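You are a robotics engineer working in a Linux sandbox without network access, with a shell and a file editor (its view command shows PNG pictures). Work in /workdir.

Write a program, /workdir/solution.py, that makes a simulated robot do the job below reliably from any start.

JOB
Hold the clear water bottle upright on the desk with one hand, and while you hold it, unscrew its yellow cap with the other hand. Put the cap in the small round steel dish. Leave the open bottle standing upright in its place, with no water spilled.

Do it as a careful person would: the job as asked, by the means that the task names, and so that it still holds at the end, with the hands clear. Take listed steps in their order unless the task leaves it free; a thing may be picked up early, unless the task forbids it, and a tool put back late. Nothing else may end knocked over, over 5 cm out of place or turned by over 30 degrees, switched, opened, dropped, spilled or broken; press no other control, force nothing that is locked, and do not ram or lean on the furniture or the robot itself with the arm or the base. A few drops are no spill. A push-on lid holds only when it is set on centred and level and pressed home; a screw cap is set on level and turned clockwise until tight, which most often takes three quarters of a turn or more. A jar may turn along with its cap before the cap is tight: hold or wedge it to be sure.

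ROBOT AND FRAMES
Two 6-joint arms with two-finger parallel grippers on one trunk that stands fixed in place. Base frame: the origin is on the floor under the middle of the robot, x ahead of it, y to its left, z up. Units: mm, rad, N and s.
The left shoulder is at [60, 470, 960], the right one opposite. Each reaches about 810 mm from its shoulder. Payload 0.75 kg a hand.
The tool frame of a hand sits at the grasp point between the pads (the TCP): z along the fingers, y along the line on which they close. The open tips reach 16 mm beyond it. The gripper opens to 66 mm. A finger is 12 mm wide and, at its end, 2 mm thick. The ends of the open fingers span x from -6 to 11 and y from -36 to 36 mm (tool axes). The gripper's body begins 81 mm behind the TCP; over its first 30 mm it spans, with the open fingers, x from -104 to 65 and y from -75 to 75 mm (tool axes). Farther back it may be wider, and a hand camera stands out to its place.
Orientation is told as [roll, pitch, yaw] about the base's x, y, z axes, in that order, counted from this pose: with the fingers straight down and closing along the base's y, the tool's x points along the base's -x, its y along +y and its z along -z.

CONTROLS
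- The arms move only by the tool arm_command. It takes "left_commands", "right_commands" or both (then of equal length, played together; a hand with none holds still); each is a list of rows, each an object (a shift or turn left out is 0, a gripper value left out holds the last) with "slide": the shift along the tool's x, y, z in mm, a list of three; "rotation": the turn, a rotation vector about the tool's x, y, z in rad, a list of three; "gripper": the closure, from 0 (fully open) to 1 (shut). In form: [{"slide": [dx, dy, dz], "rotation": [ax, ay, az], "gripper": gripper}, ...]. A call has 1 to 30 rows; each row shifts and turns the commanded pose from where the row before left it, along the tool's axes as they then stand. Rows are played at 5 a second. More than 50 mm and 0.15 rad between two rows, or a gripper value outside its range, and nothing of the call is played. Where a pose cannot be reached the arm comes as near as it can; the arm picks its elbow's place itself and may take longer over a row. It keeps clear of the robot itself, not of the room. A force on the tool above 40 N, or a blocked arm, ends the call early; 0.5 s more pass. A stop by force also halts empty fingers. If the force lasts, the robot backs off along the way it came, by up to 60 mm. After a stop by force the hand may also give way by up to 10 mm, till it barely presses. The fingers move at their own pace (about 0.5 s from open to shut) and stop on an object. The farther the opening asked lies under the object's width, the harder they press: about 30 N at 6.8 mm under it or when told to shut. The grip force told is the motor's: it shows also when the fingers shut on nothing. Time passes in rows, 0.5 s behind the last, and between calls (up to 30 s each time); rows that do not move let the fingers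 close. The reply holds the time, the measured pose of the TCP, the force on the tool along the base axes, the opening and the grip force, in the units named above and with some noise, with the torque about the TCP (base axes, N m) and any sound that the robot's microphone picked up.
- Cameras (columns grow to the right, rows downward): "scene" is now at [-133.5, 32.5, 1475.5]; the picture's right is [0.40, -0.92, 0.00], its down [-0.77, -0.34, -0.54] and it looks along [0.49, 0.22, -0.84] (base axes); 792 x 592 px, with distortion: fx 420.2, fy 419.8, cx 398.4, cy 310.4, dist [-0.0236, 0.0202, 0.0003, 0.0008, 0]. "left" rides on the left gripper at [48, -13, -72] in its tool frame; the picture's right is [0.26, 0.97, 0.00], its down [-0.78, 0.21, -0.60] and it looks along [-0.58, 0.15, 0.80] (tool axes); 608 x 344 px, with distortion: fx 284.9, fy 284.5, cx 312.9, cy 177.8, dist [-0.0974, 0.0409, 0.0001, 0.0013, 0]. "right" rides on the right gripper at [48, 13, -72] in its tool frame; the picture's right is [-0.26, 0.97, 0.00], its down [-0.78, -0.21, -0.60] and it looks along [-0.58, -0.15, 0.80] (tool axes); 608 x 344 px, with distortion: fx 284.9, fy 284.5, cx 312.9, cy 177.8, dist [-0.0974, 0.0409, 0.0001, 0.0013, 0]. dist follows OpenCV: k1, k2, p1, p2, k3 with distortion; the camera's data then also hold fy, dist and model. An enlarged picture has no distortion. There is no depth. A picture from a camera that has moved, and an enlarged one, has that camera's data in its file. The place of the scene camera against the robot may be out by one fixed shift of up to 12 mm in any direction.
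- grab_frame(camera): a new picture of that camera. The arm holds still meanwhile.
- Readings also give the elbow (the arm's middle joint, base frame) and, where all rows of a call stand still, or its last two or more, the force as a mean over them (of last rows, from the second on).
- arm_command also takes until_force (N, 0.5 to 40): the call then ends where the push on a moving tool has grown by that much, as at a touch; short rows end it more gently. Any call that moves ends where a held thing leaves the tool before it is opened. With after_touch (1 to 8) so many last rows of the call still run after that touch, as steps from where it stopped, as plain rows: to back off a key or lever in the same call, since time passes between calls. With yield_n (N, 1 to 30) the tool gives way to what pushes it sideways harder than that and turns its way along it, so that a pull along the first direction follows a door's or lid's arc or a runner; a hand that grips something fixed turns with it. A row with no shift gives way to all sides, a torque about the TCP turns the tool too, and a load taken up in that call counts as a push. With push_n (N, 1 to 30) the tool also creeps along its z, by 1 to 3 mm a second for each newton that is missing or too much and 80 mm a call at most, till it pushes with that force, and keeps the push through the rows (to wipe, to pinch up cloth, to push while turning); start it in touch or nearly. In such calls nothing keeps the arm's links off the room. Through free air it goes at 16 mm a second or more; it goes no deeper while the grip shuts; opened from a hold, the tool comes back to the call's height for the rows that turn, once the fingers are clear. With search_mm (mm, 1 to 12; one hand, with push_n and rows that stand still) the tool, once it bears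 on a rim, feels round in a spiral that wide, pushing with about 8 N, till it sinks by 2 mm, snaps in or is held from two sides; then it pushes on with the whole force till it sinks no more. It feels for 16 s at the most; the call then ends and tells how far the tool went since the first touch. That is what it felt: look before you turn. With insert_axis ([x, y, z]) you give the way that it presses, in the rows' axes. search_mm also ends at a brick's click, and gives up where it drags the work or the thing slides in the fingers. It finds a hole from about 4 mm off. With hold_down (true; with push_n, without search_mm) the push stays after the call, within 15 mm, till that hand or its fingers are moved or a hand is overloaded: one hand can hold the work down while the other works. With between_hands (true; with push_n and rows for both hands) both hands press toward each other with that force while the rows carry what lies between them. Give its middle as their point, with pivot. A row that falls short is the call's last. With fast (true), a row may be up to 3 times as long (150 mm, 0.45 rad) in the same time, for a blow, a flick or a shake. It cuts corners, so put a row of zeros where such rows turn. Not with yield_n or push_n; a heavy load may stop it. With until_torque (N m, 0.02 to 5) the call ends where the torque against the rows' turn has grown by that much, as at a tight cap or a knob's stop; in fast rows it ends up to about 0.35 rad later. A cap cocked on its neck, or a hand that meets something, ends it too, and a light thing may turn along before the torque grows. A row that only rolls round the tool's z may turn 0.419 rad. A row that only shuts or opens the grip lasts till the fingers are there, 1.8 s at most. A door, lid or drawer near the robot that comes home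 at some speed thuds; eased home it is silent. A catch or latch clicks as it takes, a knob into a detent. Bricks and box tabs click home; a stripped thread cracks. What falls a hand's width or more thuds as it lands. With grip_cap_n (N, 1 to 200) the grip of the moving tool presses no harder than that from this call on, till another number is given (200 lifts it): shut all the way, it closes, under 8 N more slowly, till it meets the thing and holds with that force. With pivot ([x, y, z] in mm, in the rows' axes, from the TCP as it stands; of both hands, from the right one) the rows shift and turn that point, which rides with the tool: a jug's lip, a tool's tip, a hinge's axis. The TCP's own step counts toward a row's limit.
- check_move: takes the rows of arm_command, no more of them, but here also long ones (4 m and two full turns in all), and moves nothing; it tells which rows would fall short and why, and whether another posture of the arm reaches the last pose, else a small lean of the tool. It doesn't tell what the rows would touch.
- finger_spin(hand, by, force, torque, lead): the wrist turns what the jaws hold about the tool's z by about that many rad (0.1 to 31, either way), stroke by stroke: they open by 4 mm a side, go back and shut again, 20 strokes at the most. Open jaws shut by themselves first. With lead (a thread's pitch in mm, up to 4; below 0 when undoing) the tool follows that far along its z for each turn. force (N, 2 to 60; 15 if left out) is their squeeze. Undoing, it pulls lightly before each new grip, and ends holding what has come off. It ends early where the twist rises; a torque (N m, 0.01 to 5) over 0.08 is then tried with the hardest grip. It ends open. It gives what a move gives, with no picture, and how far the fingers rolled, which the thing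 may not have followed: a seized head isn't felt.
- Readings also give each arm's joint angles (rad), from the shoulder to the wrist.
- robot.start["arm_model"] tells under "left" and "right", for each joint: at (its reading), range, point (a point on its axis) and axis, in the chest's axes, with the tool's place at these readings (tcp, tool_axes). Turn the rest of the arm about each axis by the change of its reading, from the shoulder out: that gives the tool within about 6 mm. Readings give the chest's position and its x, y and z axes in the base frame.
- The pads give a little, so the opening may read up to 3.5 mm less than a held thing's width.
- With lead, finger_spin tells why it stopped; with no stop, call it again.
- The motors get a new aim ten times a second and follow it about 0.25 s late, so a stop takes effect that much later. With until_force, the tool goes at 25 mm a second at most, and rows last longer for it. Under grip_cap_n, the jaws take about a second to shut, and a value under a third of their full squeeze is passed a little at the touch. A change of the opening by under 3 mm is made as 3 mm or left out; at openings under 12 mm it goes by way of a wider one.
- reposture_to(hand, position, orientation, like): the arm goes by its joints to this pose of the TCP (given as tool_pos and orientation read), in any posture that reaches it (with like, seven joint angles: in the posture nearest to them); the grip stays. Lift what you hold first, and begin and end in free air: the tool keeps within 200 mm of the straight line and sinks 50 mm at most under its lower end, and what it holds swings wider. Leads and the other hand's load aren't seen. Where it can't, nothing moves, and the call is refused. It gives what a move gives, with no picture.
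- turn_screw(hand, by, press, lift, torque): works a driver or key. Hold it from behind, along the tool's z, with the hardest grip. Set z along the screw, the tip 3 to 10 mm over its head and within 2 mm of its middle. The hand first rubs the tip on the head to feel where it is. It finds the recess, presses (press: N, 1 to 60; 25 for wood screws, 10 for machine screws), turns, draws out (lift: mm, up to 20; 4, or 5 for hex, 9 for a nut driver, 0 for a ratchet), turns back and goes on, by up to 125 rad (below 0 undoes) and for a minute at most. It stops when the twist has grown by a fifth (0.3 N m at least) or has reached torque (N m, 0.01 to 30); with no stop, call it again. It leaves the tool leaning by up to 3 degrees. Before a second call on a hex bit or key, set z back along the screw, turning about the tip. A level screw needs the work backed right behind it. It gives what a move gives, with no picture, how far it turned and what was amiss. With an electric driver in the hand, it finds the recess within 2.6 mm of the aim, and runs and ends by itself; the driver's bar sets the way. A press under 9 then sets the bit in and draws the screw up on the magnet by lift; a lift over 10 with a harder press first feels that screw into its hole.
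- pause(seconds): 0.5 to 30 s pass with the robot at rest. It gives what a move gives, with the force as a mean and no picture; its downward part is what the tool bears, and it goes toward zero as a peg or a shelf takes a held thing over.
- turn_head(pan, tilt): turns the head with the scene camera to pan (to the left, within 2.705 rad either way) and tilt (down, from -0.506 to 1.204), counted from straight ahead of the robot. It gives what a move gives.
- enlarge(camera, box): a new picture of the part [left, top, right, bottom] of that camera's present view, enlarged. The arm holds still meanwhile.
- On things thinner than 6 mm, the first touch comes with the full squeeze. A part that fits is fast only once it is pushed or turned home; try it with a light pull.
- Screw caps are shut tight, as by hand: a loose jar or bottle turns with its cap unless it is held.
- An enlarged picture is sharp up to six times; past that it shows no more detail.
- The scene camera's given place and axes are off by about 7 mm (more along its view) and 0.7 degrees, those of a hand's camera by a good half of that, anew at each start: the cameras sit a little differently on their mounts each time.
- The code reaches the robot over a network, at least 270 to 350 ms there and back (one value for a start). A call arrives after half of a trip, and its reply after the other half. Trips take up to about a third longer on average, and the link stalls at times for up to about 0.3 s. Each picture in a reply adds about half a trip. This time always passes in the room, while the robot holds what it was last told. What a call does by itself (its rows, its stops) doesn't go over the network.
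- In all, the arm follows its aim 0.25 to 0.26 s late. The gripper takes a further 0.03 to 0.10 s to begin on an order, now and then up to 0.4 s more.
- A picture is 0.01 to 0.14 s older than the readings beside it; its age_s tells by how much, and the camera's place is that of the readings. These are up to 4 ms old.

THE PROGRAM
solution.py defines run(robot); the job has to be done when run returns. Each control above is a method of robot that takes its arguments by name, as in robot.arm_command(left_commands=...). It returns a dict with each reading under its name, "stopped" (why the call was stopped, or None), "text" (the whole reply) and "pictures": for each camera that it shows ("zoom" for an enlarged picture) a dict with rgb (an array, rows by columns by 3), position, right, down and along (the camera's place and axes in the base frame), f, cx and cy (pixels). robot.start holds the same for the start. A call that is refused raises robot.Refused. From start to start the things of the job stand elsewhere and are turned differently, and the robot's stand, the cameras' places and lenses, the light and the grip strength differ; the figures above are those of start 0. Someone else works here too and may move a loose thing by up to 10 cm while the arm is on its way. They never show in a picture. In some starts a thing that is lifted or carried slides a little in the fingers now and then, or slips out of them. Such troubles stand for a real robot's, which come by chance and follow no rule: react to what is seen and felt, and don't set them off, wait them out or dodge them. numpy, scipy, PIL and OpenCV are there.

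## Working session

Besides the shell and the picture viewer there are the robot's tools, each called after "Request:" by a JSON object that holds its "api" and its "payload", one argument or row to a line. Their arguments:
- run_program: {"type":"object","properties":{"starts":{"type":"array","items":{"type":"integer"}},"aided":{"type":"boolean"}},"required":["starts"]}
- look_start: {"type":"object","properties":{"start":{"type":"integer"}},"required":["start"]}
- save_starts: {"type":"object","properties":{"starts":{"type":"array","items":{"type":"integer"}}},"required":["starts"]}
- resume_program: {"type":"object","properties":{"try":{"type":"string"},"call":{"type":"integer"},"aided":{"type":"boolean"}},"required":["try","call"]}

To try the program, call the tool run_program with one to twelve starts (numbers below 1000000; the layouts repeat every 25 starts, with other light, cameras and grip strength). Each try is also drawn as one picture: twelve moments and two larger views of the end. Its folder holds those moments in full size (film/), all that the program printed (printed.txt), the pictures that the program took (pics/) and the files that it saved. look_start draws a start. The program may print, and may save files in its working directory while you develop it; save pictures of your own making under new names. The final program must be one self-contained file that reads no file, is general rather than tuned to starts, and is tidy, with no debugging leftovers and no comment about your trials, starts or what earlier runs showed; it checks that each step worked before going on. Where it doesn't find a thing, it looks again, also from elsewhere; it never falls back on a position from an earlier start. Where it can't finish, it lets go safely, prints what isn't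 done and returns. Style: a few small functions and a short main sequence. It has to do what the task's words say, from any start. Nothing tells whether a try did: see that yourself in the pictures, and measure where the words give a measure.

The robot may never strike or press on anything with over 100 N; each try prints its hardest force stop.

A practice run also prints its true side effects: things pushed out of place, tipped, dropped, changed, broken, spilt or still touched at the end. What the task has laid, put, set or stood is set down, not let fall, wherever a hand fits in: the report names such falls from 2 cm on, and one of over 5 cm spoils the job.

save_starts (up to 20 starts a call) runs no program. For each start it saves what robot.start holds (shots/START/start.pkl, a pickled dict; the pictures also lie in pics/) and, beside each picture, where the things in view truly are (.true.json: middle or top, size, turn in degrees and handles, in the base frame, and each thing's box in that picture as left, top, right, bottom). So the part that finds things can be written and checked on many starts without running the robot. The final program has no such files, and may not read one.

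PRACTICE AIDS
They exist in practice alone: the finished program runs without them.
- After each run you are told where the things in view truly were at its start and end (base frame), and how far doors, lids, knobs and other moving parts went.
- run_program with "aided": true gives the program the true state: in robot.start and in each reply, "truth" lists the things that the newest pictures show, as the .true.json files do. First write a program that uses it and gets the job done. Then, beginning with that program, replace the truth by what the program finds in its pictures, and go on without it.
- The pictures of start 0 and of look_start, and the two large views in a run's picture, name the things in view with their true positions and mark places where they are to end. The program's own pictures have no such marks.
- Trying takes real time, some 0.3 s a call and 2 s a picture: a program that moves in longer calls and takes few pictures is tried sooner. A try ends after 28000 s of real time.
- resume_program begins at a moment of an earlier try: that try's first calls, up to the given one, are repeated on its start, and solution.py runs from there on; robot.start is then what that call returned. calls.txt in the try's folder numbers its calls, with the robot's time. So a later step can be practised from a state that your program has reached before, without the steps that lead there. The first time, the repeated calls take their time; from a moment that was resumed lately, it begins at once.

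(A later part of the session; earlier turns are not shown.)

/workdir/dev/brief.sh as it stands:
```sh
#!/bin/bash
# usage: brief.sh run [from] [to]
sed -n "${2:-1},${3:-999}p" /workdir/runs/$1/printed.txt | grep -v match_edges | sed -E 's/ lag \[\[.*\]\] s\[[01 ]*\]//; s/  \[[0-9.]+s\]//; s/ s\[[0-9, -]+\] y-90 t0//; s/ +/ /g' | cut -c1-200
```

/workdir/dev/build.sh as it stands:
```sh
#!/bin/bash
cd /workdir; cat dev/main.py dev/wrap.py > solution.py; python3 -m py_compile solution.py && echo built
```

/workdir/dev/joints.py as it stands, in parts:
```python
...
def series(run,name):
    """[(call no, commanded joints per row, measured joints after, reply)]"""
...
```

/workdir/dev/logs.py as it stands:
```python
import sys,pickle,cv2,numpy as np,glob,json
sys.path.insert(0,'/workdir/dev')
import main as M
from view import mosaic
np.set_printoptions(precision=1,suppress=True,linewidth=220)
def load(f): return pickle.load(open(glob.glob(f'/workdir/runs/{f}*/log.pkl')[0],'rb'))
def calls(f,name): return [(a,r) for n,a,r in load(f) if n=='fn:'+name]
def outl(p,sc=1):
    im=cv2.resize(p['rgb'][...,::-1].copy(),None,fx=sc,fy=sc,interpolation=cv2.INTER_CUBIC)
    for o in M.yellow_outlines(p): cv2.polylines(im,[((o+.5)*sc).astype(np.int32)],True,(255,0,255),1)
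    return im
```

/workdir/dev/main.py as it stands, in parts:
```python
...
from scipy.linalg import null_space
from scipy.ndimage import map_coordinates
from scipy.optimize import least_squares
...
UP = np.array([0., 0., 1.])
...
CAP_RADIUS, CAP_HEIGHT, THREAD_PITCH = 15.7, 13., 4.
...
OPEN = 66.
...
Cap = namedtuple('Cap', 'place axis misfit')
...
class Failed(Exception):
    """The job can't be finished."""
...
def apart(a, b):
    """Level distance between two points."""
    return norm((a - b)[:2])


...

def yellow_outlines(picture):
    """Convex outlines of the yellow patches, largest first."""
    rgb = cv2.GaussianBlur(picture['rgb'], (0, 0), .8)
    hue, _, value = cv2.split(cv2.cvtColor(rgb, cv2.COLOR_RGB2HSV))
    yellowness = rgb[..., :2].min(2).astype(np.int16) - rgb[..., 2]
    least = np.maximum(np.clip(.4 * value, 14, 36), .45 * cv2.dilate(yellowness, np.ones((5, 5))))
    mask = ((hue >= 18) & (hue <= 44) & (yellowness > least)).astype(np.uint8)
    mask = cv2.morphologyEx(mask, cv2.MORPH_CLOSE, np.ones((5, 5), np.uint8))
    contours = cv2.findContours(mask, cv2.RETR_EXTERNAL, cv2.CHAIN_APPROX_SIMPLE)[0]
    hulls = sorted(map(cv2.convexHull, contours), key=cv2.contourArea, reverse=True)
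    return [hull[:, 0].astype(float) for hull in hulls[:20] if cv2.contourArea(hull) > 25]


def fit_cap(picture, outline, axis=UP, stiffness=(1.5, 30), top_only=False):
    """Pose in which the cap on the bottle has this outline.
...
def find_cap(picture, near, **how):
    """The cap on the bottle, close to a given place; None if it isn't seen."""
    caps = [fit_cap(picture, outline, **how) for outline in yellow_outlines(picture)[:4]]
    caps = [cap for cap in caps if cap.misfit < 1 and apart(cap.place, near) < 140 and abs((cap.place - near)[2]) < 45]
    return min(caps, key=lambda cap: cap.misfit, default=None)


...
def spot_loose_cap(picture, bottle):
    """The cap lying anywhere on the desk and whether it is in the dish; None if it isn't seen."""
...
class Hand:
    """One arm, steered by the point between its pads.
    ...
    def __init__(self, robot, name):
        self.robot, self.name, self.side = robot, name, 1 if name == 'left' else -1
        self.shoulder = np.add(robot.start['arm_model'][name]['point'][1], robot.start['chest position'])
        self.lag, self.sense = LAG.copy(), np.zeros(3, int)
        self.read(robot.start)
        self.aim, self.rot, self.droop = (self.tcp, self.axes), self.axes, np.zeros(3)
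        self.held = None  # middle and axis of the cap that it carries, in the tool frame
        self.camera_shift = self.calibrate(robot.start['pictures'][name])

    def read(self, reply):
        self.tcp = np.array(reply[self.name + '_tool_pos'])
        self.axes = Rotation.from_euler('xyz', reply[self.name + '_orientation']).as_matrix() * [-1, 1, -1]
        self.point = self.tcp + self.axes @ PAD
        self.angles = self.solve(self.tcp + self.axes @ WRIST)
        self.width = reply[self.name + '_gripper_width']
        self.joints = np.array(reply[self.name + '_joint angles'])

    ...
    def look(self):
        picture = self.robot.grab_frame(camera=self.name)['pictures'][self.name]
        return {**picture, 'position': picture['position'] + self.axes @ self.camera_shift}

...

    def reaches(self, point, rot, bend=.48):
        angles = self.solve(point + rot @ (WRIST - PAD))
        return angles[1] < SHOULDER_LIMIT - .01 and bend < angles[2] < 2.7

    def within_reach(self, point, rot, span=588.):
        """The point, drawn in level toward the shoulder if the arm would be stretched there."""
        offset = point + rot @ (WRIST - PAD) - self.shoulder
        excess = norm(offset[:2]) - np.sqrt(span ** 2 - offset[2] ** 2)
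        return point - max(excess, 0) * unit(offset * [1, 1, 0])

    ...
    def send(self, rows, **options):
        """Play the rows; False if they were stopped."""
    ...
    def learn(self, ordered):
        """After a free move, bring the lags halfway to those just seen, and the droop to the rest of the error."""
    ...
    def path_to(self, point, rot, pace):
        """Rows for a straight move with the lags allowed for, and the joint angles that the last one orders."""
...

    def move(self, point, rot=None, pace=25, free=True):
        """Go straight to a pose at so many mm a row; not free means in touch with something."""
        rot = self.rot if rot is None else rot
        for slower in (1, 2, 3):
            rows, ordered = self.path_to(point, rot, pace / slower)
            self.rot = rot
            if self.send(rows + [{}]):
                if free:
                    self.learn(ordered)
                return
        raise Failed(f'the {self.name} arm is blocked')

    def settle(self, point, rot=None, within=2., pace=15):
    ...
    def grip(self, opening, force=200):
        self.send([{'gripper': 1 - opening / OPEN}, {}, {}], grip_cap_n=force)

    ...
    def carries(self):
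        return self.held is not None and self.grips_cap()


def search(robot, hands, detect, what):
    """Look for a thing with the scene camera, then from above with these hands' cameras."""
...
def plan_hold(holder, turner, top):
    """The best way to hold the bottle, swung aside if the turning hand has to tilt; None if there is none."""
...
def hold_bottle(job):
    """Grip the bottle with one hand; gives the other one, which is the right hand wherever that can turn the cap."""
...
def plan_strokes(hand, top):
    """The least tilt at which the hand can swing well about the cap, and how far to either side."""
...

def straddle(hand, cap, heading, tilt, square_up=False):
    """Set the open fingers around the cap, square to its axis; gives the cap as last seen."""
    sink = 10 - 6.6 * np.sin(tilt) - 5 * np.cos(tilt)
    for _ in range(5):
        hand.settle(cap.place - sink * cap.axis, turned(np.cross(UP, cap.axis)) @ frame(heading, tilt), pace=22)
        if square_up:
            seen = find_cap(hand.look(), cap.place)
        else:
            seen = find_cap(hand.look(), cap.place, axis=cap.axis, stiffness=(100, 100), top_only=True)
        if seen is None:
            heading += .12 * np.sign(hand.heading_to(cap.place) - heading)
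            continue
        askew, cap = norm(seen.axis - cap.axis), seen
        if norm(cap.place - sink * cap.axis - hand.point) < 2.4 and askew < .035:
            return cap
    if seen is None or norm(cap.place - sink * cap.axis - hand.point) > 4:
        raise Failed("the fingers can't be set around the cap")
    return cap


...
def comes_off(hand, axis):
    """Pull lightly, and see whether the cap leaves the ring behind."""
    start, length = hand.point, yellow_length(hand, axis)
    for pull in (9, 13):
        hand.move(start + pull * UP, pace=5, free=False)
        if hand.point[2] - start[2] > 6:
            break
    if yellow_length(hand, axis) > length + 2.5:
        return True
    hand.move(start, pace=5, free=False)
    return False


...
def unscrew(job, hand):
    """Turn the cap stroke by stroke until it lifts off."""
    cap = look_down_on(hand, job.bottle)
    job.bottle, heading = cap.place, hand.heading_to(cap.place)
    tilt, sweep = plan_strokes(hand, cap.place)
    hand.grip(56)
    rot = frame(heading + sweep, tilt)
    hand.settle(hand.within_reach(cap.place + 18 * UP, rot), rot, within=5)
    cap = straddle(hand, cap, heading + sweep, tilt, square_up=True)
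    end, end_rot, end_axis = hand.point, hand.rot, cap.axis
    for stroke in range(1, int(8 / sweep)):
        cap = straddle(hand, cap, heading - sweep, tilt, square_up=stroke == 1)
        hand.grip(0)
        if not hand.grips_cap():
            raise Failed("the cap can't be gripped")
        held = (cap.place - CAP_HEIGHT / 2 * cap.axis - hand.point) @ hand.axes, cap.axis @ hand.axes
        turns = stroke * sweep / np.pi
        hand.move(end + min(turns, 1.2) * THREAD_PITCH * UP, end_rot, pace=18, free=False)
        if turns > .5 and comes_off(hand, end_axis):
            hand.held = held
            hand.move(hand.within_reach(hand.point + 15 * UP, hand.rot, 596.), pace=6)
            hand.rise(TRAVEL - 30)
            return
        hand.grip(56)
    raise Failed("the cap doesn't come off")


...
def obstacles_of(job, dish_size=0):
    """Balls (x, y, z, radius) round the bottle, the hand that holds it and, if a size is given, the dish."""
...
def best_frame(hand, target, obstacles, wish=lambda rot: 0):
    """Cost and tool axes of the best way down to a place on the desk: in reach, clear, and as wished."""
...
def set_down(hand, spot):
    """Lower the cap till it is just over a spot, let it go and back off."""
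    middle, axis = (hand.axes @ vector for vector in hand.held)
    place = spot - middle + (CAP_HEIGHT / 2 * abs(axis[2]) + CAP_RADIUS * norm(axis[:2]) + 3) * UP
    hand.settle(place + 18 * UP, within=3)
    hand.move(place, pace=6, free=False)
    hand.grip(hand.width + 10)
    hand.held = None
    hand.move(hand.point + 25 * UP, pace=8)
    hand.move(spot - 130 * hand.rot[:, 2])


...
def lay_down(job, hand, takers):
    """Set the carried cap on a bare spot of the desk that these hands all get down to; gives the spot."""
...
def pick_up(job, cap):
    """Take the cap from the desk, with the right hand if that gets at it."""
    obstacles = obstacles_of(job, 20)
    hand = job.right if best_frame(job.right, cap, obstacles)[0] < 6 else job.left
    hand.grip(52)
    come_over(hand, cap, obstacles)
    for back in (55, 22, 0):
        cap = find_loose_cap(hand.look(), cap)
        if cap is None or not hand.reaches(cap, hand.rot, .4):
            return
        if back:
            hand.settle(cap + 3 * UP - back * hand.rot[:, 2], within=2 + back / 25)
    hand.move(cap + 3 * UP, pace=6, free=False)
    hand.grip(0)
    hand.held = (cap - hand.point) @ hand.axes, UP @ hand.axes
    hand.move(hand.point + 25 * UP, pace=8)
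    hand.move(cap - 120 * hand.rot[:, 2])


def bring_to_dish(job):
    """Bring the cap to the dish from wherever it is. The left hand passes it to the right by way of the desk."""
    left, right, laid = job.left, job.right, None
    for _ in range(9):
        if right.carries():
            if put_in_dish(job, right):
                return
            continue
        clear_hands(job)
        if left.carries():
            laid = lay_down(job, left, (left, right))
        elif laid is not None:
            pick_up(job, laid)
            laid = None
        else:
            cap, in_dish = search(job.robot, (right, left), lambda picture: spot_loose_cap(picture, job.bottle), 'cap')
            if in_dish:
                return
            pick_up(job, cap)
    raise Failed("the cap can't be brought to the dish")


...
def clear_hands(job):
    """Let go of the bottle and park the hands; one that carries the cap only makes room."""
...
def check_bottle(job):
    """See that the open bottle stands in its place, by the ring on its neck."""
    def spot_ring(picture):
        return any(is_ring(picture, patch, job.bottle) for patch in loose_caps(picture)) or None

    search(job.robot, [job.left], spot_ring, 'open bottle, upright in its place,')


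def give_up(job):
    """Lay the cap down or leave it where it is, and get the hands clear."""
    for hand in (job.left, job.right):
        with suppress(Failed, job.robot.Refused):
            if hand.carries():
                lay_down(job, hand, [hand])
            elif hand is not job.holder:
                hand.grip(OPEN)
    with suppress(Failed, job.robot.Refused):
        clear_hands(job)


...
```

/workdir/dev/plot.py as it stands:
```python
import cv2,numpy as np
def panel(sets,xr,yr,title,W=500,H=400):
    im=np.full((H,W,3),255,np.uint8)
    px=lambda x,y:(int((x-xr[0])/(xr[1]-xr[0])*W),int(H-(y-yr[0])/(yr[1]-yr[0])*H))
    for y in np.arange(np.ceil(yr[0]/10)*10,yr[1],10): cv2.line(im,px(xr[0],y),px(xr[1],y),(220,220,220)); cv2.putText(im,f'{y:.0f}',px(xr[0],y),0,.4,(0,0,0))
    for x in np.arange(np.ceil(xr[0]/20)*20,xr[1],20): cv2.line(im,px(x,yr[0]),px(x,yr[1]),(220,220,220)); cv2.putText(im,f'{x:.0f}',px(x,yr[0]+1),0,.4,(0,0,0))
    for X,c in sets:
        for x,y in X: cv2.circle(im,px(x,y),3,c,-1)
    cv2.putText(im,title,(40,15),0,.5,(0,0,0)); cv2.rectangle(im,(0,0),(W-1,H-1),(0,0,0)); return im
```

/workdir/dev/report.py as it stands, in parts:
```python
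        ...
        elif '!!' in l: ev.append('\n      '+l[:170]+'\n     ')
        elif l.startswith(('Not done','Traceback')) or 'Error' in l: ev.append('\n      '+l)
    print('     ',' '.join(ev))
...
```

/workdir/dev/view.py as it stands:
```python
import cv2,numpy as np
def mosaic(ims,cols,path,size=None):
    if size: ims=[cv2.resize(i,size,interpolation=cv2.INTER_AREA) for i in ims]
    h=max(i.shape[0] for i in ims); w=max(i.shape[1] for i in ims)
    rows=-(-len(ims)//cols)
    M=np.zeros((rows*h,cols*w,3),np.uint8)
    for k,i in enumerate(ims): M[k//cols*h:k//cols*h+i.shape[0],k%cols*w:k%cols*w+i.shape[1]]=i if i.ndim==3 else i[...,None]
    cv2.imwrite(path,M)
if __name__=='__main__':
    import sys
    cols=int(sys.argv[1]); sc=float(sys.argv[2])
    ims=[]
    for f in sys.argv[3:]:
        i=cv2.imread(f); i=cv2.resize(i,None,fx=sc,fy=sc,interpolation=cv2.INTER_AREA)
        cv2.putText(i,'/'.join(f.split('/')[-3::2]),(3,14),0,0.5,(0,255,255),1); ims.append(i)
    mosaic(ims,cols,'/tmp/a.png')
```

View /tmp/a.png

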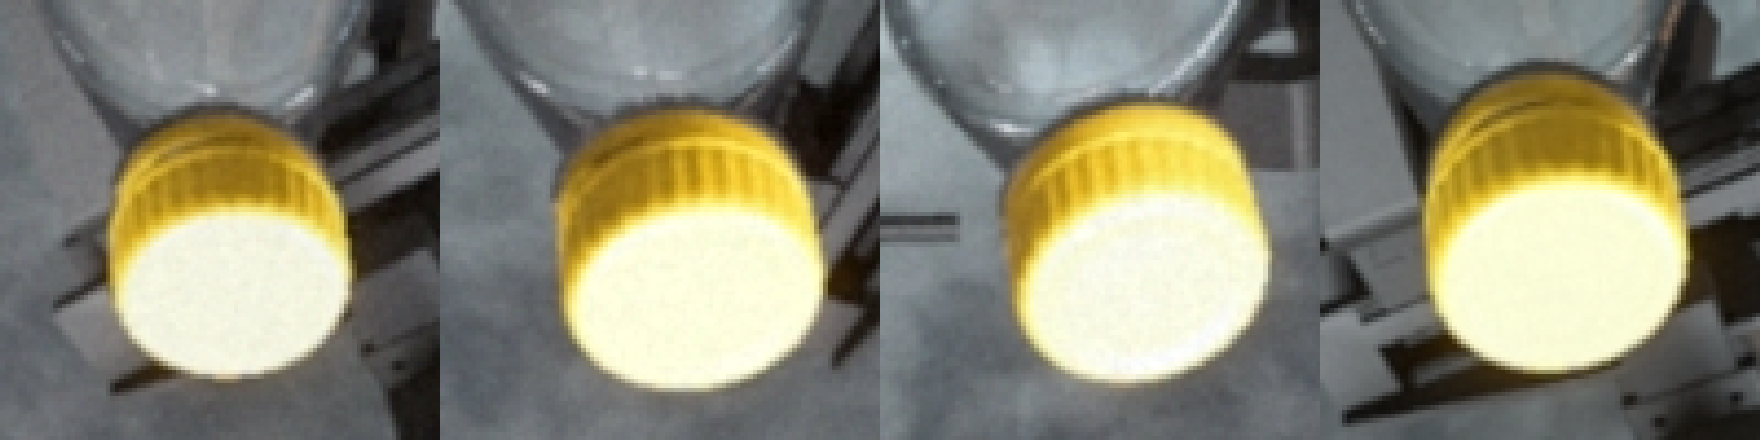

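```bash
cd /workdir && python3 - <<'E'
s=open('dev/main.py').read()
def rep(a,b):
    global s
    assert s.count(a)==1,a
    s=s.replace(a,b)
rep('''def yellow_outlines(picture):
    """Convex outlines of the yellow patches, largest first."""''','''def yellow_outlines(picture, glare=False):
    """Convex outlines of the yellow patches, largest first; with glare, white that adjoins them counts too."""''')
rep('''    mask = ((hue >= 18) & (hue <= 44) & (yellowness > least)).astype(np.uint8)
    mask = cv2.morphologyEx(mask, cv2.MORPH_CLOSE, np.ones((5, 5), np.uint8))
''','''    mask = (hue >= 18) & (hue <= 44) & (yellowness > least)
    if glare:
        mask = binary_propagation(mask, mask=mask | (rgb[..., :2].min(2) > 205))
        mask &= value > .45 * cv2.dilate(value * mask, np.ones((13, 13)))
    mask = cv2.morphologyEx(np.uint8(mask), cv2.MORPH_CLOSE, np.ones((5, 5)))
''')
rep("from scipy.ndimage import map_coordinates","from scipy.ndimage import binary_propagation, map_coordinates")
rep('''    caps = [fit_cap(picture, outline, **how) for outline in yellow_outlines(picture)[:4]]
''','''    outlines = yellow_outlines(picture)[:4] + yellow_outlines(picture, glare=True)[:4]
    caps = [fit_cap(picture, outline, **how) for outline in outlines]
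''')
open('dev/main.py','w').write(s)
E
cat > /tmp/t.py <<'E'
from logs import *
import os
from multiprocessing import Pool
def one(d):
    out=[]
    L=pickle.load(open(d+'/log.pkl','rb'))
    for n,a,r in L:
        if n=='fn:find_cap':
            p,near,k=a[0],a[1],a[-1]; res=[]
            for g in (False,True):
                caps=[M.fit_cap(p,o,**k) for o in M.yellow_outlines(p,g)[:4]]
                caps=[c for c in caps if M.apart(c.place,near)<140 and abs(c.place[2]-near[2])<45]
                res.append(min(caps,key=lambda c:c.misfit,default=M.Cap(np.zeros(3),M.UP,9)))
            out.append((os.path.basename(d),res[0].misfit,res[1].misfit,res[1].place-res[0].place,np.degrees((res[1].axis-res[0].axis)[:2]),np.linalg.norm(p['position']-near),list(k)))
    return out
if __name__=='__main__':
    R=sum(Pool(8).map(one,sorted(glob.glob('runs/01[346]*'))),[])
    print(len(R),'glare chosen',sum(r[2]<r[1] for r in R),'median misfit',np.median([r[1] for r in R]),np.median([r[2] for r in R]),'best>.6',sum(min(r[1:3])>.6 for r in R))
    for r in R:
        if r[2]<r[1] and np.linalg.norm(r[3])>1.2 or min(r[1:3])>.6: print(r[0],f'{r[1]:.2f} {r[2]:.2f}',r[3],r[4],f'{r[5]:.0f}',r[6])
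E
nproc; dev/py /tmp/t.py
cat > /tmp/f.py <<'E'
from joints import *
from plot import panel
import re,os
ims=[]; S=[]
for i,d in enumerate(sorted(glob.glob('runs/01[346]*'))):
    run=os.path.basename(d); txt=open(d+'/printed.txt').read()
    free={int(m[1]) for m in re.finditer(r'#(\d+) t=\d+ . (move|swing) (?!.*CONTACT)',txt)}
    s=run
    for nm in('left','right'):
        X=np.array([(q[2]*100,norm(r[nm+'_wrist_force'])) for n,c,q,r,p in series(run,nm) if n in free])
        S.append((X,(255,0,0) if nm=='left' else (0,0,255))); s+=f' {nm} {X[:,1].max():.0f}@{X[X[:,1].argmax(),0]:.0f}'
    print(s)
cv2.imwrite('/tmp/a.png',panel(S,(20,200),(0,45),'force reading over elbow bend (x100)',1100,500))
E
dev/py /tmp/f.py
```

```text
2
212 glare chosen 70 median misfit 0.226380470771003 0.26895443277923337 best>.6 0
014_start10 0.18 0.15 [-0.9  1.5 -0.8] [-0. -0.] 97 ['top_only']
014_start3 0.54 0.54 [ 0.5  0.5 -1.2] [ 1.3 -0.1] 160 []
016_start1 2.43 0.43 [-2.7 -4.4  6.5] [-5.   1.1] 155 []
016_start1 1.68 0.19 [-0.8 -0.4  1.1] [-0.7  0.6] 141 []
016_start1 1.55 0.28 [-5.1 -3.8  6.2] [ -6.2 -11.1] 156 []
016_start11 0.25 0.21 [ 0.5 -0.8  0.8] [-0.8  2.8] 137 ['top_only']
016_start11 0.81 0.53 [ 1.3  2.9 -5.9] [-1.6  0.7] 156 []
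016_start12 1.59 0.35 [ 0.1  7.7 -3.7] [ 0.9 20.6] 160 []
016_start12 0.56 0.34 [0.4 2.2 0.8] [ 3.6 16.5] 97 []
016_start12 0.39 0.35 [0.2 1.4 0.1] [1.7 9.8] 98 []
016_start12 0.38 0.32 [-0.7  1.5 -0.8] [-5.2  4.6] 98 []
016_start14 0.98 0.33 [-0.8 -0.8  1.7] [-1.7  0.4] 161 []
016_start3 0.86 0.32 [ 0.6  0.1 -2. ] [ 2.6 -7.3] 159 []
013_start2 left 33@52 right 36@55
013_start5 left 21@109 right 36@52
014_start10 left 17@153 right 40@47
014_start13 left 26@50 right 33@51
014_start22 left 37@56 right 33@62
014_start3 left 32@78 right 37@61
014_start4 left 29@77 right 29@51
014_start9 left 28@43 right 33@48
016_start1 left 15@169 right 34@51
016_start10 left 17@174 right 38@51
016_start11 left 22@81 right 35@62
016_start12 left 17@196 right 36@62
016_start14 left 23@74 right 31@47
016_start22 left 35@61 right 33@48
016_start3 left 34@54 right 34@53
016_start7 left 20@126 right 36@58
```

View /tmp/a.png

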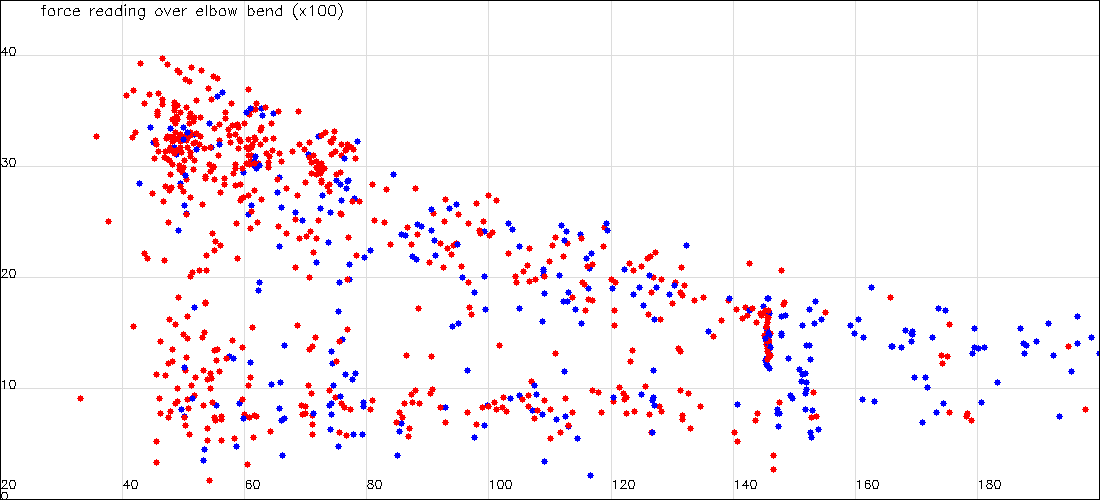

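```bash
cd /workdir && cat > /tmp/p.py <<'E'
from logs import *
P=[(367,83),(448,3),(419,162),(513,-73),(375,-209),(429,93),(421,-90),(478,-46),(361,-73),(474,197),(467,70),(485,-81),(403,34),(372,138),(424,-19),(438,-77),(397,-2),(395,-73),(387,-72),(415,111),(492,143),(519,34),(561,76),(398,115),(456,63)]
def H(side):
    h=M.Hand.__new__(M.Hand); h.side=side; h.shoulder=np.array([60,470.*side,960]); return h
l,r=H(1),H(-1); orig=M.Hand.reaches
for i,p in enumerate(P):
    top=np.r_[p,966.]; a,b=M.apart(top,l.shoulder),M.apart(top,r.shoulder)
    t=r if b<max(a,685) and a>465 else l
    s=f'{i:2} {p} L{a:.0f} R{b:.0f} turner {"lr"[t is r]}'
    for bend in (.48,.56,.62):
        orig.__defaults__=(bend,); x=M.plan_strokes(t,top); s+=f'   {x[0]:.2f}/{x[1]:.2f}' if x else '   none'
    print(s)
E
dev/py /tmp/p.py
```

```text
 0 (367, 83) L494 R633 turner r   0.55/0.70   0.55/0.60   0.65/0.75
 1 (448, 3) L607 R612 turner r   0.45/0.75   0.45/0.65   0.55/0.75
 2 (419, 162) L473 R727 turner l   0.00/1.45   0.00/1.45   0.00/1.45
 3 (513, -73) L707 R602 turner r   0.35/0.65   0.45/0.75   0.45/0.70
 4 (375, -209) L749 R409 turner r   0.00/1.45   0.00/1.45   0.00/1.45
 5 (429, 93) L528 R673 turner r   0.75/0.60   0.85/0.65   0.85/0.60
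 6 (421, -90) L666 R524 turner r   0.00/1.45   0.00/1.45   0.00/1.45
 7 (478, -46) L664 R595 turner r   0.35/0.75   0.35/0.65   0.45/0.75
 8 (361, -73) L621 R498 turner r   0.00/1.45   0.00/1.45   0.00/1.45
 9 (474, 197) L496 R785 turner l   0.00/1.45   0.00/1.45   0.00/1.45
10 (467, 70) L571 R676 turner r   0.85/0.70   0.85/0.65   0.85/0.60
11 (485, -81) L696 R576 turner r   0.25/0.75   0.25/0.70   0.35/0.75
12 (403, 34) L555 R610 turner r   0.45/0.75   0.45/0.70   0.45/0.60
13 (372, 138) L456 R683 turner l   0.00/1.45   0.00/1.45   0.00/1.45
14 (424, -19) L610 R580 turner r   0.25/0.75   0.25/0.60   0.35/0.75
15 (438, -77) L665 R545 turner r   0.25/0.75   0.25/0.75   0.25/0.75
16 (397, -2) L580 R577 turner r   0.25/0.75   0.25/0.70   0.35/0.75
17 (395, -73) L638 R519 turner r   0.00/1.45   0.00/1.45   0.00/1.45
18 (387, -72) L633 R515 turner r   0.00/1.45   0.00/1.45   0.00/1.45
19 (415, 111) L505 R681 turner r   0.85/0.65   0.85/0.60   0.95/0.65
20 (492, 143) L542 R750 turner l   0.00/1.45   0.25/0.75   0.25/0.75
21 (519, 34) L633 R682 turner r   0.85/0.65   0.85/0.60   0.95/0.65
22 (561, 76) L637 R741 turner l   0.55/0.65   0.65/0.75   0.65/0.70
23 (398, 115) L490 R676 turner r   0.85/0.70   0.85/0.65   0.85/0.60
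24 (456, 63) L568 R664 turner r   0.75/0.70   0.75/0.60   0.85/0.70
```

```bash
cd /workdir && dev/brief.sh 016_start3 | sed -n '/^#5[4-9]/,/^#66/p'; cat > /tmp/t.py <<'E'
from logs import *
L=load('016_start3'); n=0; ims=[]
for f,k,r in L[1:]:
    if f.startswith('fn:'): continue
    n+=1
    if f=='grab_frame' and 58<=n<=75:
        im=cv2.resize(r['pictures']['right']['rgb'][0:240,200:440,::-1],None,fx=1.5,fy=1.5,interpolation=cv2.INTER_CUBIC); cv2.putText(im,str(n),(3,14),0,.5,(0,255,255),1); ims.append(im)
mosaic(ims,5,'/tmp/a.png')
E
dev/py /tmp/t.py
```

```text
#54 t=97 r move [511.6 -68.6 977. ] rot(z=85,t=26) err [-0.5 -0.7 -9. ] F[-11.8, -7.7, -7.1] Tz -0.13 w30.6 CONTACT
#55 t=98 r move [511.6 -68.6 981. ] rot(z=85,t=26) err [ -0.2 -2. -12.5] F[-30.6, -20.8, -16.2] Tz -0.07 w30.6 CONTACT
#56 PIC right w[512, -74, 857] y25 t0 l[512, -73, 964] y-77 t1
 yellow_length -> 48.57
#57 t=100 r move [511.6 -68.6 968. ] rot(z=85,t=26) err [-0.4 -2.9 -0.1] F[24.0, 17.8, 2.5] Tz 0.06 w30.6 CONTACT
 comes_off -> False
#58 right grip (56,) {} -> w=55.5 F=0.2 at [511. -71.7 968.2]
#59 t=106 r move [509.8 -69.7 964.1] rot(z=-1,t=26) err [ 0.2 -0.2 -0.6] F[-19.6, -21.6, -7.6] Tz 0.18 w55.5
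#60 PIC right w[512, -74, 857] y25 t0 l[512, -74, 963] y-77 t0
 find_cap -> Cap([510. -71.1 967.8], ax[-0.4 -2. ], 0.15)
#61 right grip (0,) {} -> w=30.2 F=33.2 at [510.8 -69.7 963.9]
#62 t=113 r move [511.9 -68.3 971.6] rot(z=85,t=26) err [ 1.5 -2.4 -1. ] F[-26.1, -16.5, -8.7] Tz -0.18 w30.2 CONTACT
#63 PIC right w[511, -73, 857] y26 t1 l[514, -74, 967] y8 t3
 yellow_length -> 49.19
#64 t=115 r move [513.4 -70.6 979.5] rot(z=85,t=26) err [ 1.3 -1.3 -0.8] F[-26.8, -18.9, -9.2] Tz -0.08 w30.2 CONTACT
#65 PIC right w[511, -73, 857] y26 t1 l[515, -75, 975] y8 t3
 yellow_length -> 54.37
 comes_off -> True
#66 t=117 r move [514.7 -71.9 993.7] rot(z=85,t=26) err [ 2. -0.8 -1.9] F[-27.2, -18.4, -10.2] Tz -0.08 w30.2
```

View /tmp/a.png

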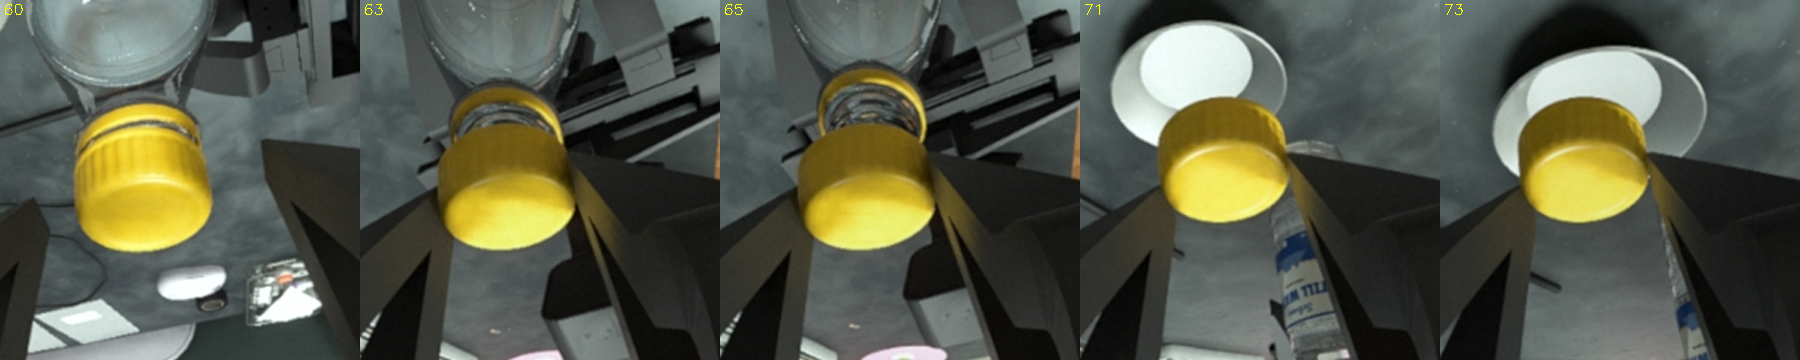

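```bash
cd /workdir && cat > dev/slides.py <<'E'
from logs import *
import os
from scipy.spatial.transform import Rotation as R
for d in sorted(sum((glob.glob(f'/workdir/runs/{a}*') for a in sys.argv[1:]),[])):
    L=pickle.load(open(d+'/log.pkl','rb')); s=os.path.basename(d); out=[]
    for f,k,r in L[1:]:
        if f=='grab_frame' and k['camera']!='scene':
            h=k['camera']; p=r['pictures'][h]
            if 25<r[h+'_gripper_width']<34 and r[h+'_gripper_force']>10:
                ax=R.from_euler('xyz',r[h+'_orientation']).as_matrix()*[-1,1,-1]
                o=[o for o in M.yellow_outlines(p,True) if np.ptp(o[:,0])>50]
                if o: out.append(f"{h[0]}{r['time']:.0f}s:{o[0][:,1].max():.0f}")
    print(s,' '.join(out))
E
dev/py dev/slides.py 013 014 016
```

```text
Traceback (most recent call last):
  File "/workdir/dev/slides.py", line 9, in <module>
    if 25<r[h+'_gripper_width']<34 and r[h+'_gripper_force']>10:
          ~^^^^^^^^^^^^^^^^^^^^
KeyError: 'right_gripper_width'
```

```bash
cd /workdir && cat > dev/slides.py <<'E'
from logs import *
import os
for d in sorted(sum((glob.glob(f'/workdir/runs/{a}*') for a in sys.argv[1:]),[])):
    L=pickle.load(open(d+'/log.pkl','rb')); s=os.path.basename(d); out=[]
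    for f,k,r in L[1:]:
        if f=='arm_command': last=r
        if f=='grab_frame' and k['camera']!='scene':
            h=k['camera']; p=r['pictures'][h]
            if 25<last[h+'_gripper_width']<34 and last[h+'_gripper_force']>10:
                o=[o for o in M.yellow_outlines(p,True) if np.ptp(o[:,0])>50]
                if o: out.append(f"{h[0]}{last['time']:.0f}s:{o[0][:,1].max():.0f}")
    print(s,' '.join(out))
E
dev/py dev/slides.py 013 014 016
```

```text
013_start2 l68s:186 l73s:186 l97s:188 l100s:188 r218s:169 r221s:169
013_start5 r92s:169 r97s:166 r110s:169 r112s:165 r122s:160 r125s:160
014_start10 r126s:176 r130s:167 r146s:162 r148s:173 r159s:162 r162s:162
014_start13 l92s:181 l94s:181 r176s:182 r179s:181
014_start22 l90s:213 l93s:214 l109s:213 l111s:223 r192s:170 r202s:164 r213s:164
014_start3 r163s:166 r167s:166 r200s:166 r202s:166 r214s:156 r217s:156
014_start4 r100s:179 r102s:179 r116s:179 r118s:179
014_start9 l92s:189 l94s:189 r177s:169 r180s:169
016_start1 
016_start10 r132s:162
016_start11 r96s:184 r99s:183 r113s:186 r114s:186 r125s:186 r128s:188
016_start12 r118s:174 r122s:174 r136s:177 r138s:177 r149s:176 r152s:176
016_start14 r88s:182 r91s:182 r106s:179 r108s:179 r119s:176 r121s:171
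016_start22 l92s:216 l95s:176 l109s:174 l111s:176 r192s:167 r195s:167
016_start3 r95s:165 r98s:166 r113s:166 r115s:166 r127s:148 r129s:149
016_start7 r114s:181 r118s:181 r132s:185 r134s:185 r145s:176 r147s:176
```

```bash
cd /workdir && cat > dev/held.py <<'E'
from logs import *
rows=[]
for run in sys.argv[1:]:
    L=pickle.load(open(f'runs/{run}/log.pkl','rb')); n=0; ims=[]
    for f,k,r in L[1:]:
        if f.startswith('fn:'): continue
        n+=1
        if f=='arm_command': last=r
        if f=='grab_frame' and k['camera']!='scene':
            h=k['camera']
            if 25<last[h+'_gripper_width']<34 and last[h+'_gripper_force']>10:
                im=r['pictures'][h]['rgb'][20:250,200:430,::-1].copy(); t=[t for t in r.get('truth',[]) if t['name']=='lid']
                cv2.putText(im,f"{run[4:]} #{n} w{last[h+'_gripper_width']} t{t[0].get('tilt') if t else ''}",(3,14),0,.45,(0,255,255),1); ims.append(im)
    rows+=(ims+[ims[0]*0]*7)[:7]
mosaic(rows,7,'/tmp/a.png')
E
dev/py dev/held.py 016_start22 016_start7 016_start14 014_start10
```

```text
(no output)
```

View /tmp/a.png

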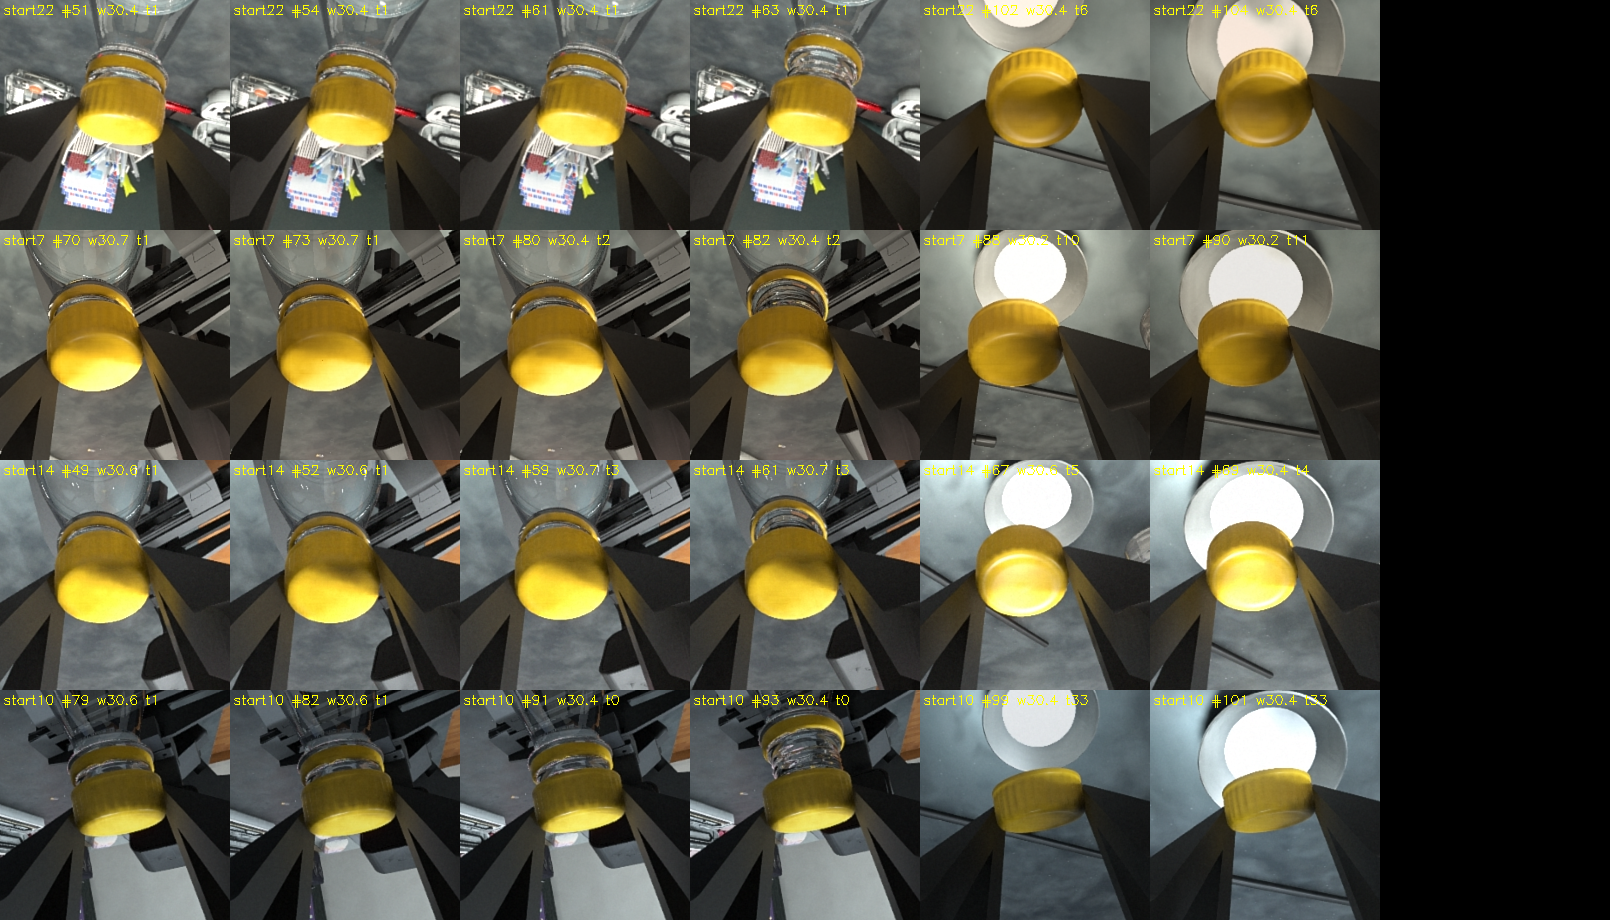

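```bash
cd /workdir && python3 - <<'E'
s=open('dev/main.py').read()
def rep(a,b):
    global s
    assert s.count(a)==1,a
    s=s.replace(a,b)
rep("def reaches(self, point, rot, bend=.48):","def reaches(self, point, rot, bend=.55):")
rep("def within_reach(self, point, rot, span=588.):","def within_reach(self, point, rot, span=582.):")
rep('''    def move(self, point, rot=None, pace=25, free=True):
        """Go straight to a pose at so many mm a row; not free means in touch with something."""
        rot = self.rot if rot is None else rot
        for slower in (1, 2, 3):
            rows, ordered = self.path_to(point, rot, pace / slower)
            self.rot = rot
            if self.send(rows + [{}]):
                if free:
                    self.learn(ordered)
                return
        raise Failed(f'the {self.name} arm is blocked')
''','''    def try_move(self, point, rot, pace):
        """Go straight to a pose at so many mm a row; the joint angles ordered, or None if it was stopped."""
        rows, ordered = self.path_to(point, rot, pace)
        self.rot = rot
        return ordered if self.send(rows + [{}]) else None

    def move(self, point, rot=None, pace=25, free=True):
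        """Go to a pose, more slowly after a stop, which friction alone may cause. Not free means in touch."""
        rot = self.rot if rot is None else rot
        for slower in (1, 2, 3):
            ordered = self.try_move(point, rot, pace / slower)
            if ordered is not None:
                return self.learn(ordered) if free else None
        raise Failed(f'the {self.name} arm is blocked')
''')
rep('''        hand.move(start + pull * UP, pace=5, free=False)
        if hand.point[2] - start[2] > 6:
''','''        if hand.try_move(start + pull * UP, hand.rot, pace=5) is None or hand.point[2] - start[2] > 6:
''')
rep('''def straddle(hand, cap, heading, tilt, square_up=False):
    """Set the open fingers around the cap, square to its axis; gives the cap as last seen."""
    sink = 10 - 6.6 * np.sin(tilt) - 5 * np.cos(tilt)
''','''def straddle(hand, cap, heading, tilt, sink, square_up):
    """Set the open fingers around the cap, so far below its top and square to its axis; gives the cap as last seen."""
''')
rep('''    cap = straddle(hand, cap, heading + sweep, tilt, square_up=True)
    end, end_rot, end_axis = hand.point, hand.rot, cap.axis
    for stroke in range(1, int(8 / sweep)):
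        cap = straddle(hand, cap, heading - sweep, tilt, square_up=stroke == 1)
''','''    sink, rise = 5 - 2.5 * np.sin(tilt), THREAD_PITCH * sweep / np.pi
    cap = straddle(hand, cap, heading + sweep, tilt, sink, square_up=True)
    end, end_rot, end_axis = hand.point, hand.rot, cap.axis
    for stroke in range(1, int(8 / sweep)):
        deeper = min((stroke - 1) * rise, 3)  # the fingers go lower on the cap as it rises from the ring
        cap = straddle(hand, cap, heading - sweep, tilt, sink + deeper, square_up=stroke == 1)
''')
rep('''        turns = stroke * sweep / np.pi
        hand.move(end + min(turns, 1.2) * THREAD_PITCH * UP, end_rot, pace=18, free=False)
        if turns > .5 and comes_off(hand, end_axis):
            hand.held = held
            hand.move(hand.within_reach(hand.point + 15 * UP, hand.rot, 596.), pace=6)
''','''        hand.move(end + (min(stroke * rise, 5) - deeper) * UP, end_rot, pace=18, free=False)
        if stroke * sweep > np.pi / 2 and comes_off(hand, end_axis):
            hand.held, job.is_open = held, True
            hand.move(hand.within_reach(hand.point + 15 * UP, hand.rot, 592.), pace=6)
''')
rep('''    hand.move(place, pace=6, free=False)
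    hand.grip(hand.width + 10)
    hand.held = None
''','''    if hand.carries():
        hand.move(place, pace=6, free=False)
        hand.grip(hand.width + 10)
    hand.held = None
''')
rep("hand.move(cap + 3 * UP, pace=6, free=False)","hand.move(cap + UP, pace=6, free=False)")
rep('''        else:
            cap, in_dish = search(job.robot, (right, left), lambda picture: spot_loose_cap(picture, job.bottle), 'cap')
''','''        else:
            job.is_open = False  # unless the cap is found on the desk, it may have dropped back on the neck
            cap, in_dish = search(job.robot, (right, left), lambda picture: spot_loose_cap(picture, job.bottle), 'cap')
            job.is_open = True
''')
a=s.index("def give_up")
s=s[:a]+'''def make_safe(job):
    """Lay the cap down or leave it where it is, and get the hands clear."""
    for hand in (job.left, job.right):
        with suppress(Failed, job.robot.Refused):
            if hand.carries():
                lay_down(job, hand, [hand])
            elif hand is not job.holder:
                hand.grip(OPEN)
    with suppress(Failed, job.robot.Refused):
        clear_hands(job)


def do_job(job):
    """One attempt at what is left of the job."""
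    clear_hands(job)
    job.dish = search(job.robot, [job.right], find_dish, 'dish')
    if not job.is_open:
        turner = hold_bottle(job)
        unscrew(job, turner)
    bring_to_dish(job)
    clear_hands(job)
    check_bottle(job)


def run(robot):
    job = SimpleNamespace(robot=robot, left=Hand(robot, 'left'), right=Hand(robot, 'right'), holder=None, is_open=False)
    for _ in range(3):
        try:
            return do_job(job)
        except (Failed, robot.Refused) as reason:
            print(f'Setback: {reason}.')
            make_safe(job)
    print('Not done:', "the cap or the bottle isn't seen in its place." if job.is_open else "the cap isn't in the dish.")
'''
open('dev/main.py','w').write(s)
E
sed -i "s/l.startswith(('Not done','Traceback'))/l.startswith(('Not done','Traceback','Setback'))/" dev/report.py
sed -i "s/print('.\\\\n'\*0+'END '+'='\*2600)/print('END '+'='*2600)/" dev/wrap.py
dev/build.sh
cat > /tmp/p2.py <<'E'
from logs import *
import re
from types import SimpleNamespace as NS
def H(side):
    h=M.Hand.__new__(M.Hand); h.side=side; h.shoulder=np.array([60,470.*side,960]); h.held=None; h.width=30; return h
l,r=H(1),H(-1)
for i in range(25):
    T={t['name']:t for t in json.load(open(f'shots/{i}/pics/000_scene.true.json'))['things']}
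    for c in ('left','right'):
        for t in json.load(open(f'shots/{i}/pics/000_{c}.true.json'))['things']: T.setdefault(t['name'],t)
    top=np.r_[T['water bottle']['centre'][:2],966.]; 
    if 'steel screw dish' not in T: print(i,'no dish'); continue
    dish=np.r_[T['steel screw dish']['centre'][:2],752.]
    a,b=M.apart(top,l.shoulder),M.apart(top,r.shoulder)
    ho,t=(l,r) if b<max(a,685) and a>465 else (r,l)
    hold=M.plan_hold(ho,t,top); st=M.plan_strokes(t,top)
    job=NS(bottle=top,holder=None,dish=dish)
    if t is r:
        ho.rot=hold.rot; ho.point=top-hold.drop*M.UP+hold.depth*hold.rot[:,2]*[1,1,0]; job.holder=ho
    r.held=(0,0); cs=[]
    for d in ((0,0),(25,0),(-25,0),(0,25),(0,-25)):
        cs.append(M.best_frame(r,dish+np.r_[d,12],M.obstacles_of(job))[0])
    print(i,top[:2],dish[:2],'lr'[t is r],f'{st[0]:.2f}/{st[1]:.2f} drop {hold.drop:.0f}',np.array(cs))
E
dev/py /tmp/p2.py
```

```text
built
0 [367.  83.] [ 480. -180.] r 0.55/0.60 drop 116 [0. 0. 0. 0. 0.]
1 [448.   3.] [ 480. -180.] r 0.45/0.65 drop 116 [0. 0. 0. 0. 0.]
2 no dish
3 [513. -73.] [ 530. -180.] r 0.45/0.75 drop 116 [0.8 0.6 0.5 2.3 0.1]
4 [ 375. -209.] [ 480. -230.] r 0.00/1.45 drop 116 [0.7 0.2 2.6 0.9 0.5]
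5 [429.  93.] [ 480. -130.] r 0.85/0.70 drop 116 [0. 0. 0. 0. 0.]
6 [421. -90.] [ 530. -180.] r 0.00/1.45 drop 116 [0.1 0.1 0.3 0.4 0. ]
7 [478. -46.] [ 480. -180.] r 0.35/0.65 drop 116 [0.2 0.1 0.2 0.5 0. ]
8 [361. -73.] [ 480. -180.] r 0.00/1.45 drop 116 [0.  0.  0.1 0.1 0. ]
9 [474. 197.] [ 480. -130.] l 0.00/1.45 drop 54 [0. 0. 0. 0. 0.]
10 [467.  70.] [ 480. -130.] r 0.85/0.65 drop 116 [0. 0. 0. 0. 0.]
11 [485. -81.] [ 530. -230.] r 0.25/0.75 drop 116 [0.1 0.  0.  0.1 0. ]
12 [403.  34.] [ 480. -130.] r 0.45/0.70 drop 116 [0. 0. 0. 0. 0.]
13 [372. 138.] [ 480. -180.] l 0.00/1.45 drop 116 [0. 0. 0. 0. 0.]
14 [424. -19.] [ 480. -130.] r 0.25/0.65 drop 116 [0.3 0.1 0.3 0.8 0.1]
15 [438. -77.] [ 480. -180.] r 0.25/0.75 drop 116 [0.4 0.3 0.6 1.  0.1]
16 [397.  -2.] [ 480. -180.] r 0.25/0.70 drop 116 [0. 0. 0. 0. 0.]
17 [395. -73.] [ 480. -230.] r 0.00/1.45 drop 116 [0.  0.  0.  0.1 0. ]
18 [387. -72.] [ 430. -180.] r 0.00/1.45 drop 116 [0.3 0.2 0.5 0.9 0.1]
19 [415. 111.] [ 480. -180.] r 0.85/0.60 drop 116 [0. 0. 0. 0. 0.]
20 [492. 143.] [ 530. -130.] l 0.25/0.75 drop 116 [0.  0.1 0.  0.  0. ]
21 [519.  34.] [ 480. -180.] r 0.85/0.60 drop 116 [0. 0. 0. 0. 0.]
22 [561.  76.] [ 480. -180.] l 0.65/0.75 drop 116 [0. 0. 0. 0. 0.]
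23 [398. 115.] [ 480. -130.] r 0.85/0.65 drop 116 [0. 0. 0. 0. 0.]
24 [456.  63.] [ 480. -130.] r 0.75/0.65 drop 116 [0. 0. 0. 0. 0.]
```

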